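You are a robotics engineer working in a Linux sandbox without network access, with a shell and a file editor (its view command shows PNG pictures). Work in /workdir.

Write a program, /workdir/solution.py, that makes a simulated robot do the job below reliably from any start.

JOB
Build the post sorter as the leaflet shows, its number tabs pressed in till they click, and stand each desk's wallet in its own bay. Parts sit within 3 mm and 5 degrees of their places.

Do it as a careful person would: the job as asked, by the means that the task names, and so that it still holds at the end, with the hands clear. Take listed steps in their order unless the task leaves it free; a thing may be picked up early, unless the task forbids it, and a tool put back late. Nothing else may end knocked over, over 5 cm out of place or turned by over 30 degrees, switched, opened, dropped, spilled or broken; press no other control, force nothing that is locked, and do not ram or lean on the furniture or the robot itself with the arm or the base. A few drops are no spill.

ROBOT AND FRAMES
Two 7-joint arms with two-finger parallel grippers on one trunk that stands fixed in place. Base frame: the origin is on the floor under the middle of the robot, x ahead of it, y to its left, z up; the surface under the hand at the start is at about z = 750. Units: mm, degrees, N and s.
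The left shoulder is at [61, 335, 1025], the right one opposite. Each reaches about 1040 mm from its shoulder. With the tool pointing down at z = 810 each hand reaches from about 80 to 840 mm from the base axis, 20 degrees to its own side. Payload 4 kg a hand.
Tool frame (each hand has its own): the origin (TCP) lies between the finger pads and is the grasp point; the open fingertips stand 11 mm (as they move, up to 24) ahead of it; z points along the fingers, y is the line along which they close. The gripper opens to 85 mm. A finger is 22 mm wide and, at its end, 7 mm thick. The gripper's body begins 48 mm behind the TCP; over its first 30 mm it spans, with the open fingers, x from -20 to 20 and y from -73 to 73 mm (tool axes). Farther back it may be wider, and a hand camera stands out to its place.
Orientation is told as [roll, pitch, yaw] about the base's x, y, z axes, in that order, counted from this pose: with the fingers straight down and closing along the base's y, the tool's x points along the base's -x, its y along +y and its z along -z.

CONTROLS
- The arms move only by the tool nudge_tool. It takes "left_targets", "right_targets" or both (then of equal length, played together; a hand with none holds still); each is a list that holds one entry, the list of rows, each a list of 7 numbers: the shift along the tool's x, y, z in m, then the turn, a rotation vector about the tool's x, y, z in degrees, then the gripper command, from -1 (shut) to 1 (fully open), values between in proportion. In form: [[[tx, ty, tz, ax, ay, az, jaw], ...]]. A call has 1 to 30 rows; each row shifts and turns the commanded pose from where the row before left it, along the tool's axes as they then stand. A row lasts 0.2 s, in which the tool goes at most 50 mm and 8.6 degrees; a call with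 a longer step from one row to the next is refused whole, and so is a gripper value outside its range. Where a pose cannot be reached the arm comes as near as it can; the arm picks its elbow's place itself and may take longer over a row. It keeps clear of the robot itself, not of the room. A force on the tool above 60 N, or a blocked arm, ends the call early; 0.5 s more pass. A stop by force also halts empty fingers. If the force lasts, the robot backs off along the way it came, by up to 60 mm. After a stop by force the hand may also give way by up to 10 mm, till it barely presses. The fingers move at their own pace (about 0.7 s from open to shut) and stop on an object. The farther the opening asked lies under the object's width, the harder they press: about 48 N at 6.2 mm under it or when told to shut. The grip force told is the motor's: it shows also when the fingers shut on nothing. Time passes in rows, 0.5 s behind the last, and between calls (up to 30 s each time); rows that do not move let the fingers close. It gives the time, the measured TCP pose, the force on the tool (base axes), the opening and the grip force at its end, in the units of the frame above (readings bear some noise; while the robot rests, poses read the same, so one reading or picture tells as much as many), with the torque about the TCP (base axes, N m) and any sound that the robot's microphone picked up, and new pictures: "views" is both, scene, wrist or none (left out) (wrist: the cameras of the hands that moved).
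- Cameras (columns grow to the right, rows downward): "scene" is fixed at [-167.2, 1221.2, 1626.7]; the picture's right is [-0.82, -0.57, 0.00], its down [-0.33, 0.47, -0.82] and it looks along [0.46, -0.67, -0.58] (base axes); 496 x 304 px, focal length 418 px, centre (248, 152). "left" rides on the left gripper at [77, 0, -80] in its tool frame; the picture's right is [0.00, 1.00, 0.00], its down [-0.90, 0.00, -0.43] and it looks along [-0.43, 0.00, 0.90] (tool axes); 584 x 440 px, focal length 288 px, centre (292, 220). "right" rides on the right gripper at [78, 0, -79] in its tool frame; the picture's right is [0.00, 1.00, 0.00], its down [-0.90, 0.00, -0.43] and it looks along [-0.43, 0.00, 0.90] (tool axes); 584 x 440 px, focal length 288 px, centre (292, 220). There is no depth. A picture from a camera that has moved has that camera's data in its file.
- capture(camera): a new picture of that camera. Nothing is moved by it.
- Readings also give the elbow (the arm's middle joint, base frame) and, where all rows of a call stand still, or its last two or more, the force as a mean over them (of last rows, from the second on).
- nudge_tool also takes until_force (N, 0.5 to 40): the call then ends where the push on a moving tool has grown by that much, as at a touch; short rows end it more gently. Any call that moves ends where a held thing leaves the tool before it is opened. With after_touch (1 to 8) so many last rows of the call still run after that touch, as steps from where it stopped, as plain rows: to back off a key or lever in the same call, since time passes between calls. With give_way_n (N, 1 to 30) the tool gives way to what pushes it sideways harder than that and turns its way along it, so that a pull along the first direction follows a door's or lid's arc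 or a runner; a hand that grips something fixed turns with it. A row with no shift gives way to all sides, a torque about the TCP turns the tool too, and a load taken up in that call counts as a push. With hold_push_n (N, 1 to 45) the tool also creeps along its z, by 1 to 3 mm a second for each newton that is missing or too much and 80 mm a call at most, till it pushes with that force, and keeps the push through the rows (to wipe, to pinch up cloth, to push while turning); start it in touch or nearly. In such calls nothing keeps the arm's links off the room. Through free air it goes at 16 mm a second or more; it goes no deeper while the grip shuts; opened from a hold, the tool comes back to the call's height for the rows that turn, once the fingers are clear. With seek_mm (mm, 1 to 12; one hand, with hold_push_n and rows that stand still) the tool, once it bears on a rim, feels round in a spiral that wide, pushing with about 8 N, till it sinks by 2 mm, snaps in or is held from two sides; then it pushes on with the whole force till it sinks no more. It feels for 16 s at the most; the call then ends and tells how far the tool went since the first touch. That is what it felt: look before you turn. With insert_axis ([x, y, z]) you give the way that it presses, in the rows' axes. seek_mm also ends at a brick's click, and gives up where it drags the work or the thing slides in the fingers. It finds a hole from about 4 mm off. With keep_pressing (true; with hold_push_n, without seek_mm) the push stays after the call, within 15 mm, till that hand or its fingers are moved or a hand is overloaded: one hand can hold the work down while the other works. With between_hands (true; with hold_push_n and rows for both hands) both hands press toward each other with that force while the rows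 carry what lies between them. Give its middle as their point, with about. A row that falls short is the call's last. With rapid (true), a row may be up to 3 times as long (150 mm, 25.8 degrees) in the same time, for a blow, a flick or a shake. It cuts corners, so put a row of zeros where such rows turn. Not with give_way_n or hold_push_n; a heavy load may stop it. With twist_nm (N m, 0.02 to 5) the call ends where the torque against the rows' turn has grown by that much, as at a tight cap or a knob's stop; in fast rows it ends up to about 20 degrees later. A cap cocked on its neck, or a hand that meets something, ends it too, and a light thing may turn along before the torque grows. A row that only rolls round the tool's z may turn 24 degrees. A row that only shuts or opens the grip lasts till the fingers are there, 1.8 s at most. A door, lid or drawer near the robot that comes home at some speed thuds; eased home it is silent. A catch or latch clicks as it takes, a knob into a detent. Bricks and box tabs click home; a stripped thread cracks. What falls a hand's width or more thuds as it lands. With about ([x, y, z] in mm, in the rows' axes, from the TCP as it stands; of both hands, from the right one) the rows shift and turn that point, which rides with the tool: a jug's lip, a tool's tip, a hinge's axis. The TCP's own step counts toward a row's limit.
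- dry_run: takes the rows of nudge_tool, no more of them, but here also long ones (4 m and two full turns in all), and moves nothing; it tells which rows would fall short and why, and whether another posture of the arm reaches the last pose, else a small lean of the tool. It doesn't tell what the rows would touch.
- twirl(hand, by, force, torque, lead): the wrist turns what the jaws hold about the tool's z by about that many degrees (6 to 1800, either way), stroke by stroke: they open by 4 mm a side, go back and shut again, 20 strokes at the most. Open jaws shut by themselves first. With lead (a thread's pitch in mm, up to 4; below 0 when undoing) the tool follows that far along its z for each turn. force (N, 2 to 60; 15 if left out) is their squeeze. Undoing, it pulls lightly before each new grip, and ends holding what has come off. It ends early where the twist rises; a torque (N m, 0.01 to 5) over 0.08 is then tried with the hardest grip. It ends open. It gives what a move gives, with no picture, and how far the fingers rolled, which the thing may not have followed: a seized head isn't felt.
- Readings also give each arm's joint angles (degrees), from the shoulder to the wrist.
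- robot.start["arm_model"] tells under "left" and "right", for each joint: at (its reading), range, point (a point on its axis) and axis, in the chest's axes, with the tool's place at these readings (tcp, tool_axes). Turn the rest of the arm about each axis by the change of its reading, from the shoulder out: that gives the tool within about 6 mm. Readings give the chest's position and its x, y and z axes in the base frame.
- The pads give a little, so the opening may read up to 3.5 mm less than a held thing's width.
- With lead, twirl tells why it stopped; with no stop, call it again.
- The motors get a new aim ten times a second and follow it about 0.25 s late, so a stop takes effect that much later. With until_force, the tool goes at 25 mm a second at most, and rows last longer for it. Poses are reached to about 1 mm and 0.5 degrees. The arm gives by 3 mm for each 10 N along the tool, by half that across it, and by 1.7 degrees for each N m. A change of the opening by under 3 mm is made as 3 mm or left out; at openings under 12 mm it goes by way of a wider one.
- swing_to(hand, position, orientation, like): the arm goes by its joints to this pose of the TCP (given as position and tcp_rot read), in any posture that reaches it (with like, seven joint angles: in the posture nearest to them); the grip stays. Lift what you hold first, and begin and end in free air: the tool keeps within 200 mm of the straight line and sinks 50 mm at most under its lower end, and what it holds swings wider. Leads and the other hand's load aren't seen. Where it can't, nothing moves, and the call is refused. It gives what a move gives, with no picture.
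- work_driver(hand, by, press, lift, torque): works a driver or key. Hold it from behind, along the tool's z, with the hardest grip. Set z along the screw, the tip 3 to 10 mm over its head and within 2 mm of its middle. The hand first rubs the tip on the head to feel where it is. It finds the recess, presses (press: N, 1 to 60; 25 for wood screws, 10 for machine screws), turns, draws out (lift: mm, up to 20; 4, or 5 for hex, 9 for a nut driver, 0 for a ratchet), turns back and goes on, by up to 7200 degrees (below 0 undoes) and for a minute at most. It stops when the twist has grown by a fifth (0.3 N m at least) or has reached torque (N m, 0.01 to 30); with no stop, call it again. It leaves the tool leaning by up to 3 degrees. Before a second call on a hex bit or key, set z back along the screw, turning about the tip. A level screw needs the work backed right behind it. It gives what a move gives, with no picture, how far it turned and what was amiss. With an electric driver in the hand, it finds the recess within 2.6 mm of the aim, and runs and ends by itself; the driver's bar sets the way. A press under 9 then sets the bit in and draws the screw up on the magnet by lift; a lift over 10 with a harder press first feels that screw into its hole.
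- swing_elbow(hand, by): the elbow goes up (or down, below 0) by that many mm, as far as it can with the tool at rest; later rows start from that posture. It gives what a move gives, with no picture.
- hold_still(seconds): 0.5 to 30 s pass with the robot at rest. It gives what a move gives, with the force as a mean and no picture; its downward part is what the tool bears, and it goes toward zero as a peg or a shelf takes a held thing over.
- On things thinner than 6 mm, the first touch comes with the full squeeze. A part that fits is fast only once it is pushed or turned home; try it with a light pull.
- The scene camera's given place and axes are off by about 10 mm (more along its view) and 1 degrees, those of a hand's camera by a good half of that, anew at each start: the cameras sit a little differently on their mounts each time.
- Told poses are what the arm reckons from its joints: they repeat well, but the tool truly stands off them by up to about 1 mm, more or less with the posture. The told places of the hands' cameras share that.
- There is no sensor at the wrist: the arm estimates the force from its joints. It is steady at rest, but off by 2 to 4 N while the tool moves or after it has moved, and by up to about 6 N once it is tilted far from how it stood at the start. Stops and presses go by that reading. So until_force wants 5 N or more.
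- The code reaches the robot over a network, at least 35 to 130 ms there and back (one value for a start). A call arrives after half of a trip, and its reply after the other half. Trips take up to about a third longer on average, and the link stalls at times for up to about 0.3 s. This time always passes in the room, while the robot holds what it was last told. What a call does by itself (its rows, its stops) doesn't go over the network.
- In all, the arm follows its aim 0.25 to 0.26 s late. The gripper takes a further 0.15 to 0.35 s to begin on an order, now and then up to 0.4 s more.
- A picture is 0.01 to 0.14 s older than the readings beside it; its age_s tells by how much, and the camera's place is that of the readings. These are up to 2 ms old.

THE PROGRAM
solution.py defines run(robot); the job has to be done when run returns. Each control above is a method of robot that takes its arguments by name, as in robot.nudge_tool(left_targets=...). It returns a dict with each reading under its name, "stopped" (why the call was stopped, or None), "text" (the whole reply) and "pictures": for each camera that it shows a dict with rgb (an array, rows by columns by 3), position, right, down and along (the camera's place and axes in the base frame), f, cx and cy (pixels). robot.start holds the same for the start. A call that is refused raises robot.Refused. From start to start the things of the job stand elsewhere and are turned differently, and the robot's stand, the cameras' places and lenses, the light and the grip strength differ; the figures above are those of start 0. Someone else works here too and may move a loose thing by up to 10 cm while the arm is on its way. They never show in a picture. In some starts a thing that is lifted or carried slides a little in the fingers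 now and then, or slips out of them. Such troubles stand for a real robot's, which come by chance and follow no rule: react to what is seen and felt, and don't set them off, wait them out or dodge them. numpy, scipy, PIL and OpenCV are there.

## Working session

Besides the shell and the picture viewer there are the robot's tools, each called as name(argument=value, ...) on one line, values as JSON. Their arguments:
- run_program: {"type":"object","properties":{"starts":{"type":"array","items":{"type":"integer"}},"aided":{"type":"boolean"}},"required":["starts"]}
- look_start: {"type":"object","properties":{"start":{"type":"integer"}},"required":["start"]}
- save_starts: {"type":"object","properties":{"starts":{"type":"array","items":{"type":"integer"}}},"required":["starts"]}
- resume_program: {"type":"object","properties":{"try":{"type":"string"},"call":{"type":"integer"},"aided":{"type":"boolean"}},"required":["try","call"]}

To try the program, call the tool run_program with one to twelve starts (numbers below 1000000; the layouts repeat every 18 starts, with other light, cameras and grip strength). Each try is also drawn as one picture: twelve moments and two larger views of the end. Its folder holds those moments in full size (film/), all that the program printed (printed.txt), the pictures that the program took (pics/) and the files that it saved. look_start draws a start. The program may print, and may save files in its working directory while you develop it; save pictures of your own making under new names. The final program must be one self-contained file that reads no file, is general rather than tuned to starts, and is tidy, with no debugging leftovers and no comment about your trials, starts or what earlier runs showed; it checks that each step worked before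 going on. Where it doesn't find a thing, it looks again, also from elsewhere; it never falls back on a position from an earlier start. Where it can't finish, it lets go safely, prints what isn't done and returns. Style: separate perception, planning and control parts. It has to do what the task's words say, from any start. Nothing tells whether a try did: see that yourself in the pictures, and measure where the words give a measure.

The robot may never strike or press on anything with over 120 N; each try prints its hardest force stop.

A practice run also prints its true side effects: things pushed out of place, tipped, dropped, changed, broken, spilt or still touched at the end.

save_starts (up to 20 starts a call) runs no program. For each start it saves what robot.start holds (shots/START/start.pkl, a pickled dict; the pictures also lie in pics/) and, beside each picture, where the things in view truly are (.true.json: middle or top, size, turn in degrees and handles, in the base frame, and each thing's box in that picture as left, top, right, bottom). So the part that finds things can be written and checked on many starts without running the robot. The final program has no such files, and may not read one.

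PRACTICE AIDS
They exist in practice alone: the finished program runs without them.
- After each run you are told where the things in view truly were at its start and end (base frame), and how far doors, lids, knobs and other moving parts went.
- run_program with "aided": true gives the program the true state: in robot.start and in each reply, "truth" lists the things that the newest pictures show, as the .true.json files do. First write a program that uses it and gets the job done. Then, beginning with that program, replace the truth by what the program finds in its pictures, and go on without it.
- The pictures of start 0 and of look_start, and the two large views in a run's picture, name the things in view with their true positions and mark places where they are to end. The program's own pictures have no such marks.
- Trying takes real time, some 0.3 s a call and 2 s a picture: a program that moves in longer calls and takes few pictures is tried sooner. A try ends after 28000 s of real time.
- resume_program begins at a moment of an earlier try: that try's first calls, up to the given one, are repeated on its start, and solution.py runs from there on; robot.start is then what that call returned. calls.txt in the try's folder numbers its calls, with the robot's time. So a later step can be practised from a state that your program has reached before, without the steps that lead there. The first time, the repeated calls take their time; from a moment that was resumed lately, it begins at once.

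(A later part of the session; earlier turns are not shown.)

View /workdir/v/a.png

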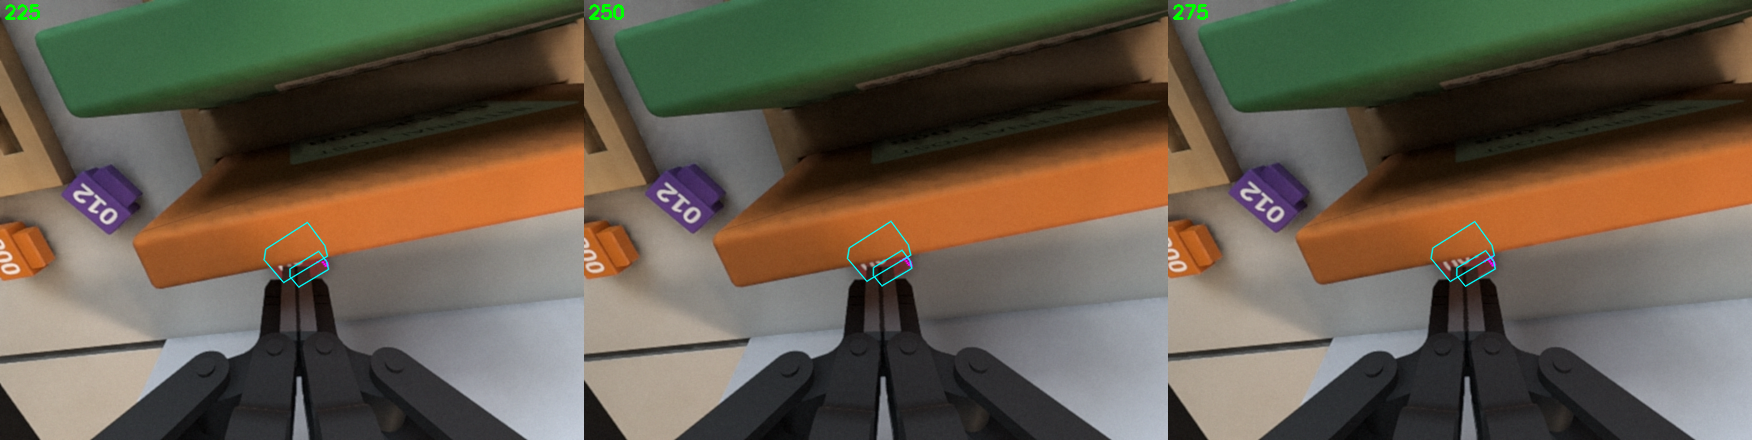

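```bash
cd /workdir && wc src/*.py
```

```text
  124   439  3468 src/00_head.py
  220  1311  9539 src/10_shapes.py
  265  1639 12966 src/20_perception.py
  186  1243 10095 src/22_tabs.py
  125   714  5802 src/30_kinematics.py
  322  2065 16121 src/32_planning.py
  325  1544 14380 src/40_control.py
  233  1404 12249 src/45_scout.py
  236  1156 11114 src/50_job.py
 2036 11515 95734 total
```

```bash
cd /workdir && cat src/45_scout.py src/50_job.py
```

```text
# ======================================================================================
# Looking: where to take the cameras, and what the pictures say about the things
# ======================================================================================

SWEEP = [(415, 640), (585, 640), (575, 320), (635, 10), (425, -110), (415, 230)]
SECOND_SWEEP = [(350, 800), (640, 760), (680, 480), (700, 160), (620, -160), (300, -100), (300, 440)]
TAB_SWEEP = list(itertools.product((300, 480, 660), (-190, 10, 210, 410)))


def position(thing):
    return thing.pose[:3, 3]


def desk_of(thing):
    return thing.name.split()[0]


def filled(rack, shape, seats):
    return Shape.joined([(rack, np.eye(4)), *((shape, seat) for seat in seats)])


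class Scout:
    """Takes the hands' cameras over the desk and keeps the world up to date."""

    def __init__(self, world, left, right):
        self.world, self.left, self.right = world, left, right
        self.views = []

    def survey(self):
        """Finds all the things of the job."""
        for step in (self.find_base, self.find_plates, self.find_wallets, self.find_stand, self.find_rail,
                     lambda: self.calibrate(self.right, [])):
            try:
                step()
            except Trouble as trouble:
                print(f"Looking again, as {trouble}.")
                self.views = []
                self.sweep(SWEEP, 460, 150)
                step()
        self.find_tabs()

    def find_base(self):
        pose, _ = self.find("base", BASE, TABLE, 180, free=(0, 1, 2, 5))
        self.world.add("base", BASE, pose)
        self.calibrate(self.left, self.views)

    def find_stand(self):
        stand = self.world.add("stand", STAND, self.find("stand", STAND, TABLE, 90)[0])
        corner, _ = self.find("desk", DESK, TABLE, 20, lambda pose: pose[1, 3] < position(stand)[1])
        self.world.add("desk", DESK, corner)

    def find_rail(self):
        self.world.add("rail", RAIL, self.find("rail", RAIL, TABLE + 26, 90, self.is_on_desk)[0])

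    def find_tabs(self):
        """A tab that is not found now is searched for again when its turn comes."""
        for desk in DESKS:
            tab = self.world.add(f"{desk} tab", TAB, self.world["stand"].pose)
            with contextlib.suppress(Trouble):
                if not any(self.note_tab(view, desk) for view in self.views[::-1]):
                    self.refind_tab(tab)

    def is_on_desk(self, pose):
        return (apply(inverse(self.world["desk"].pose), pose[:3, 3])[:2] > 0).all()

    def sweep(self, spots, height, yaw):
        for x, y in spots:
            target = np.array([x, y, TABLE])
            eyes = [eye - (25, 0, 0) for eye in eyes_above(self.left.kinematics.shoulder, target, [height])]
            with contextlib.suppress(Trouble):  # a spot that is out of reach is left out
                self.views.append(self.left.look_from(eyes, target, yaw=yaw))

    def calibrate(self, arm, views):
        """Learns from the bare base how the arm's camera sits and how it shows grey."""
        base = self.world["base"]
        views = [view for view in views if view.shows(apply(base.pose, BASE.points)).mean() > 0.4]
        for x, y, height, yaw in ((0, -50, 300, 100), (40, 0, 240, 180), (0, 50, 300, 260), (0, 0, 270, 320)):
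            views.append(arm.look_at(position(base) + (x, y, DECK), [height, 360], [base], yaw))
        views = calibrate(views, base)
        if len(views) < 3:
            raise Trouble(f"the {arm.side} camera does not show the base clearly")
        deck = apply(base.pose, [(PITCH * (k - 2.5), y, DECK) for k in range(6) for y in (-30, 0, 30)])
        arm.grey[:] = np.median([view.colour_at(deck) for view in views], axis=0)

    def find(self, name, shape, z, turning, allowed=lambda pose: True, free=FLAT):
        """Searches the pictures for a shape and looks closely at its likely places: its pose and the view."""
        blockers = self.world.boxes(self.world.things.get(name))
        middles = [box.pose[:3, 3] for box in shape.boxes]

        def possible(pose):
            return allowed(pose) and all(box.gap_to(apply(pose, middles)).min() > 0 for box in blockers)

        best, best_share = None, 0.5
        for spots, height, yaw in (([] if self.views else SWEEP, 500, 180), (SECOND_SWEEP, 440, 215)):
            self.sweep(spots, height, yaw)
            for guess in discover(self.views, shape, z, turning, blockers, possible, free)[:3]:
                view = self.left.look_at(guess[:3, 3], [370, 430])
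                self.views.append(view)
                pose, share = max((locate([view], shape, guess @ turn(z=flip), 45, 8, blockers, free)
                                   for flip in range(0, 2 * turning, 180)), key=lambda match: match[1])
                if share > best_share:
                    best, best_share = (pose, view), share
                if share > 0.65:
                    return best
        if best is None:
            raise Trouble(f"the {name} was not found")
        return best

    def find_plates(self):
        pose, view = self.find("rack of walls", filled(PLATE_RACK, DIVIDER, PLATE_SEATS), TABLE, 180)
        rack = self.world.add("rack of walls", PLATE_RACK, pose)
        seats = sorted(PLATE_SEATS, key=lambda seat: top_paint(view, pose @ seat)["navy"])
        for name, seat in zip(END_WALLS | DIVIDERS, seats):
            self.world.add(name, END_WALL if name in END_WALLS else DIVIDER, pose @ seat, rack)

    def find_wallets(self):
        pose, view = self.find("rack of wallets", filled(WALLET_RACK, WALLET, WALLET_SEATS), TABLE, 90)
        rack = self.world.add("rack of wallets", WALLET_RACK, pose)
        paints = [top_paint(view, pose @ seat) for seat in WALLET_SEATS]
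        _, order = linear_sum_assignment([[paint[desk] for paint in paints] for desk in DESKS])
        for desk, k in zip(DESKS, order):
            self.world.add(f"{desk} wallet", WALLET, pose @ WALLET_SEATS[k], rack)

    def confirm(self, view, thing):
        """Measures a part in a view where it is expected; tells whether it is there."""
        if thing.shape is TAB:
            return self.confirm_tab(view, thing)
        blockers, foot = self.world.boxes(thing), shift(z=thing.pose[2, 3] - TABLE - 10)
        upright = place(*apply(thing.pose @ inverse(foot), (0, 0, 0)), yaw_of(thing.pose))
        if thing.shape is RAIL:  # from above its ends are too faint to go by
            poses = [fit([view], RAIL, upright @ foot, blockers, (1, 5), upright)]
        else:  # a wall or a wallet may lean
            poses = [fit([view], thing.shape, upright @ foot, blockers)]
            poses += [fit([view], thing.shape, upright @ turn(y=lean) @ foot, blockers, (1, 5), upright)
                      for lean in np.arange(-7, 7.1, 0.7) if abs(lean) > 1]
        if thing.shape is WALLET and thing.carrier.shape is BASE:  # or rest with one end on the lip or a stop
            level = at_height(upright @ foot, TABLE + DECK + 114)
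            poses[0] = fit([view], WALLET, level, blockers)
            poses += [fit([view], WALLET, level @ shift(0, along, 5.7) @ turn(x=tip), blockers)
                      for tip in (-4.3, 4.3) for along in (-6, -3, 0, 3, 6)]
        shares = [support([view], thing.shape, pose, blockers) for pose in poses]
        best = np.argmax(shares) if max(shares) > shares[0] + 0.05 else 0
        if shares[best] > 0.68:
            thing.pose = poses[best]
        return shares[best] > 0.68

    def confirm_sorter(self, view):
        """The same for the base with the walls and the rail on it, which hide most of its edges."""
        base = self.world["base"]
        group = [base, *(rider for rider in self.world.riders(base) if rider.shape not in (TAB, WALLET))]
        shape, blockers = self.world.shape_of(group), [box.grown(1) for box in self.world.boxes(*group)]
        pose = fit([view], shape, base.pose, blockers)
        if support([view], shape, pose, blockers, least=0.03) < 0.55:
            return False
        self.world.move(base, pose)
        return True

    def refind(self, thing):
        """Measures anew a thing that may have been moved, with all that stands in it."""
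        group = [thing, *(rider for rider in self.world.riders(thing) if rider is not self.left.load)]
        shape = self.world.shape_of(group)
        for height, yaw in ((400, 180), (340, 120), (450, 240)):
            view = self.left.look_at(position(thing), [height, 370], group, yaw)
            pose, share = locate([view], shape, thing.pose, 130, 30, self.world.boxes(*group))
            if share > 0.65:
                self.world.move(thing, pose)
                return
        raise Trouble(f"the {thing.name} is no longer found")

    def measure_rail(self):
        """The rail's ends show well only from its sides."""
        rail = self.world["rail"]
        blockers, yaw = self.world.boxes(rail), 180 + wrap(yaw_of(rail.pose) - 90, 180)
        views = []
        for side in (1, -1):
            eyes = [apply(rail.pose, (0, side * out, 230)) for out in (115, 80, -140, -60)]
            views.append(self.left.look_from(eyes, position(rail), [rail], yaw))
        poses = [fit(views, RAIL, locate([view], RAIL, rail.pose, 30, 4, blockers)[0] @ shift(along), blockers)
                 for view in views for along in (-6, 0, 6)]
        rail.pose = max(poses, key=lambda pose: support(views, RAIL, pose, blockers))
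        if support(views, RAIL, rail.pose, blockers) < 0.6:
            raise Trouble("the rail is not where it was")

    def note_tab(self, view, desk):
        """Looks for a desk's tab anywhere in a view; tells whether it shows clearly."""
        pose, score = spot_tab(view, desk, self.world)
        if score > 0.75:
            self.world.add(f"{desk} tab", TAB, pose)
        return score > 0.75

    def confirm_tab(self, view, tab):
        """Measures a tab in a close view; tells whether it lies as it was thought to."""
        desk, expected = desk_of(tab), tab.pose
        pose, score = rematch_tab([view], desk, expected, self.world)
        if score < 0.82 or distance(pose, expected) > 8:
            other, other_score = spot_tab(view, desk, self.world)
            if other_score > max(score + 0.05, 0.7) and distance(other, expected) < 150:
                pose, score = other, other_score
        tab.is_lost = score < 0.62
        tab.pose = expected if tab.is_lost else pose
        return not tab.is_lost and distance(pose, expected) < 8 and angle_between(pose, expected) < 15

    def arm_for(self, point):
        return self.right if point[1] < -100 else self.left

    def refind_tab(self, tab):
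        """Looks for a tab round where it was, then farther and farther off; notes its neighbours too."""
        desk, last_seen = desk_of(tab), position(tab)[:2]
        low = [thing for thing in self.world.things.values() if thing.shape in (TAB, STAND, BASE)]
        for spot in [last_seen, *sorted(TAB_SWEEP, key=lambda spot: np.linalg.norm(spot - last_seen))]:
            with contextlib.suppress(Trouble):
                view = self.arm_for(spot).look_at(np.r_[spot, TABLE + 15], [270, 340], low)
                pose, score = spot_tab(view, desk, self.world)
                if 0.4 < score < 0.88:
                    pose, score = study_tab(self.look_round(pose[:3, 3], low), desk, pose[:3, 3], self.world)
                if score > 0.65:
                    for other in low:
                        if other.shape is TAB and other is not tab and not other.carrier:
                            self.note_tab(view, desk_of(other))
                    self.world.add(tab.name, TAB, pose)
                    return
        tab.is_lost = True
        raise Trouble(f"the {tab.name} was not found")

    def look_round(self, point, subject):
        """Close views of a point from three sides."""
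        views = []
        for side in (60, 180, 300):
            eyes = [point + apply(turn(z=side + step), eye)
                    for eye in ((95, 0, 180), (110, 0, 240), (60, 0, 280)) for step in (0, 30, -30, 60)]
            with contextlib.suppress(Trouble):
                views.append(self.arm_for(point).look_from(eyes, point, subject))
        return views
# ======================================================================================
# The job
# ======================================================================================

TRIES = 3  # at one thing before the next has its turn
ROUNDS = 3  # how often the things left over from a step are gone through
SEARCH = [(0, 0), (0, 0), (1.5, 1), (-1.5, -1), (-1.5, 1.5), (1.5, -1.5)]  # round a place


@dataclass
class Seating:
    """How a kind of part goes into its place."""
    depth: float  # from its first touch to its place
    rim: float  # stopped higher above its place than this, it is surely not in
    ledge: tuple  # a shift from its place by which it comes to rest at that first touch
    force: float
    proud: float = 2.5  # how high above its place it may stay
    leeway: float = 3.0  # how far beside it


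PLATE_SEATING = Seating(14.1, 11, (7, 0), 18)
RAIL_SEATING = Seating(16, 6, (8, -14), 15)
TAB_SEATING = Seating(10, 7, (0, -6), 15, proud=5.5)  # it stays on its catch until it is pressed
WALLET_SEATING = Seating(95.2, 22, (PITCH / 2, 0), 7, proud=22, leeway=16)


class Job:
    def __init__(self, robot):
        self.world = World()
        self.left, self.right = (Hand(robot, side, self.world) for side in ("left", "right"))
        self.left.partner, self.right.partner = self.right, self.left
        self.scout = Scout(self.world, self.left, self.right)
        self.stages = [(self.fit_plate, list(END_WALLS)), (self.fit_plate, list(DIVIDERS)),
                       (self.fit_rail, ["rail"]), (self.fit_tab, [f"{desk} tab" for desk in DESKS]),
                       (self.file_wallet, [f"{desk} wallet" for desk in DESKS])]

    def do(self):
        """Takes the leaflet's steps in turn. Tabs that the wallets in their rack shut in come last."""
        self.scout.survey()
        for step, names in [*self.stages, self.stages[3]]:
            self.work_through(step, names)

    def finish(self):
        """Leaves the hands empty and clear, and tells what is not done."""
        self.put_back()
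        for arm in (self.left, self.right):
            with contextlib.suppress(Trouble):
                arm.park()
        left_over = [name for _, names in self.stages for name in names]
        print(f"Not in place: {', '.join(left_over)}." if left_over else "The sorter is built and filled.")

    def work_through(self, step, names):
        """Does the step for each of the things and strikes them off; what fails gets further turns."""
        failures = dict.fromkeys(names, 0)
        for name in [name for _ in range(ROUNDS) for name in names for _ in range(TRIES)]:
            if name in names:
                try:
                    step(self.world[name], failures[name])
                    names.remove(name)
                except Trouble as trouble:
                    print(f"{name}: {trouble}")
                    failures[name] += 1
                    self.put_back()

    def put_back(self):
        """Sets down what a hand still holds: where it was taken, or else right below."""
        for arm in (self.left, self.right):
            with contextlib.suppress(Trouble):
                if arm.load:
                    arm.go(shift(z=45) @ arm.origin @ arm.hold)
                    arm.set_down(arm.origin)
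            with contextlib.suppress(Trouble):
                if arm.load:
                    arm.set_down(at_height(arm.load.pose, arm.origin[2, 3]))

    def pick(self, arm, thing, grip):
        if not self.scout.confirm(arm.approach(thing, grip), thing):
            raise Trouble(f"the {thing.name} is not where it was")
        arm.take(thing, grip)

    def mount(self, thing, carry, seating):
        """Takes a part to the base, feels it into its place and lets go."""
        if carry is None:
            raise Trouble(f"there is no way to carry the {thing.name}")
        arm, base = self.left, self.world["base"]
        seat = inverse(base.pose) @ carry.goal
        self.pick(arm, thing, carry.grip)
        arm.sounds = ""
        for attempt, offset in enumerate(SEARCH):
            self.hover(seat, seating)
            goal = base.pose @ shift(*offset) @ seat
            above = arm.lower(goal, seating.force)
            if "snap" not in arm.sounds and above > (seating.proud if attempt else seating.rim):
                above = arm.seek(goal, seating.force)
            if "snap" in arm.sounds or -4 < above <= seating.proud:
                arm.release(carry.grip.opening)
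                thing.pose, thing.carrier = base.pose @ seat, base
                return
            if abs(above - seating.depth) > 1.5:
                self.gauge(seat, seating)
        raise Trouble(f"the {thing.name} does not go in")

    def hover(self, seat, seating):
        """Holds the load over its place on the base, and measures the base from there."""
        arm, base = self.left, self.world["base"]
        for _ in range(3):
            tool = shift(z=seating.depth + 18) @ base.pose @ seat @ arm.hold
            if np.linalg.norm((tool - arm.aim)[:2, 3]) < 25:
                arm.move(at_height(arm.aim, tool[2, 3]), mm=20)
            else:
                arm.go(tool)
            if self.scout.confirm_sorter(arm.look()):
                return
            self.scout.refind(base)
        raise Trouble("the base does not show clearly")

    def gauge(self, seat, seating):
        """Feels how far the load has slid down in the fingers, by resting it beside its place."""
        arm, base = self.left, self.world["base"]
        self.hover(seat, seating)
        slid = arm.lower(base.pose @ shift(*seating.ledge, seating.depth) @ seat, 12)
        if -4 < slid < 17:
            arm.hold = inverse(seat) @ shift(z=slid) @ seat @ arm.hold

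    def is_in_place(self, thing, seat, leeway):
        """Looks whether a part sits in its place: from where the hand is, and if need be from higher up."""
        arm, base = self.left, self.world["base"]
        for yaw in (None, 150, 210):
            view = arm.look() if yaw is None else arm.look_at(position(thing), [260, 340], [thing], yaw)
            thing.pose = base.pose @ seat
            if (self.scout.confirm_sorter(view) and self.scout.confirm(view, thing)
                    and distance(thing.pose, base.pose @ seat) < leeway):
                return thing.pose[2, 3] < (base.pose @ seat)[2, 3] + 3
        return False

    def fit_part(self, thing, grips, seats, seating):
        """Puts a part into one of its seats on the base, which differ only in their turn."""
        base = self.world["base"]
        if thing.carrier is base and self.is_in_place(thing, seats[0], seating.leeway):
            return
        self.mount(thing, self.left.choose(thing, grips, [base.pose @ seat for seat in seats]), seating)
        if not self.is_in_place(thing, seats[0], seating.leeway):
            raise Trouble(f"the {thing.name} is not seen in its place")

    def fit_plate(self, plate, failures):
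        if failures:
            self.scout.refind(plate.carrier)
        self.fit_part(plate, plate_grips(plate), [(END_WALLS | DIVIDERS)[plate.name]], PLATE_SEATING)

    def fit_rail(self, rail, failures):
        if failures:
            self.scout.refind(rail.carrier or rail)
        if not rail.carrier:
            self.scout.measure_rail()
        self.fit_part(rail, rail_grips(), both_ways(RAIL_PLACE), RAIL_SEATING)

    def file_wallet(self, wallet, failures):
        if failures:
            self.scout.refind(wallet.carrier)
        self.fit_part(wallet, wallet_grips(), both_ways(BAYS[desk_of(wallet)]), WALLET_SEATING)

    def fit_tab(self, tab, failures):
        if failures or tab.is_lost:
            self.scout.refind_tab(tab)
        for _ in range(6):
            socket = self.world["base"].pose @ SOCKETS[desk_of(tab)]
            if distance(tab.pose, socket) < 4:
                return self.press_home(tab)
            if carry := is_upright(tab.pose) and self.left.choose(tab, face_grips(), both_ways(socket)):
                self.mount(tab, carry, TAB_SEATING)
            else:
                self.set_on_stand(tab, anyhow=failures >= TRIES or not is_lying(tab.pose))
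        raise Trouble(f"the {tab.name} cannot be stood up")

    def press_home(self, tab):
        """Presses a tab in its socket till it clicks."""
        arm, base = self.left, self.world["base"]
        socket = base.pose @ SOCKETS[desk_of(tab)]
        tool = min((socket @ grip_pose((0, 0, 10.5), (0, way), 0, 0) for way in (-1, 1)),
                   key=lambda tool: angle_between(tool, arm.aim))
        if np.linalg.norm((tool - arm.aim)[:2, 3]) > 6:
            arm.go(shift(z=35) @ tool)
        for force in (25, 45, 45):
            if "snap" in arm.sounds:
                break
            above = arm.press(tool, force)
        else:
            if "snap" not in arm.sounds and above > 1.3:
                raise Trouble(f"the {tab.name} does not click")
        arm.move(shift(z=35) @ tool)
        tab.pose, tab.carrier = socket, base
        if not self.is_in_place(tab, SOCKETS[desk_of(tab)], TAB_SEATING.leeway):
            raise Trouble(f"the {tab.name} is not seen in its place")

    def set_on_stand(self, tab, anyhow):
        """Stands a tab on the stand; one that lies too awkwardly for that is laid there, handily or anyhow."""
        upright, lying, as_it_is = (places_on_stand(self.world, tab, rests)
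                                    for rests in ([UPRIGHT], both_ways(LYING), [turn(*step_of(tab.pose)[3:])]))
        start, obstacles = self.left.kinematics.parked(), Obstacles(self.world.boxes(tab))
        wishes = [[upright], [lying, leads_to(upright, start, obstacles, 4)]]
        if anyhow:
            wishes += [[lying], [as_it_is, leads_to(upright + lying, start, obstacles, 25)], [as_it_is]]
        for wish, arm in itertools.product(wishes, (self.left, self.right)):
            if carry := arm.choose(tab, tab_grips(tab.pose), *wish):
                self.pick(arm, tab, carry.grip)
                arm.bring(carry.goal)
                arm.lower(carry.goal, 6)
                arm.release(carry.grip.opening)
                tab.pose = carry.goal
                if wish[0] is as_it_is:
                    self.scout.refind_tab(tab)
                return
        self.draw_out(tab)

    def draw_out(self, tab):
        """Slides a tab out of a corner that is too tight for the open fingers."""
        for arm in (self.right, self.left):
            if drag := plan_drag(arm.kinematics.parked(), tab, self.world):
                arm.park()
                arm.set_fingers(0)
                arm.go(shift(z=HOVER) @ drag[0])
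                if not self.scout.confirm(arm.look(), tab):
                    raise Trouble(f"the {tab.name} is not where it was")
                arm.drag(tab, *drag)
                return self.scout.refind_tab(tab)
        raise Trouble(f"there is no way to take the {tab.name}")


def run(robot):
    job = Job(robot)
    try:
        job.do()
    except Trouble as trouble:
        print(f"Stopped, as {trouble}.")
    finally:
        job.finish()
```

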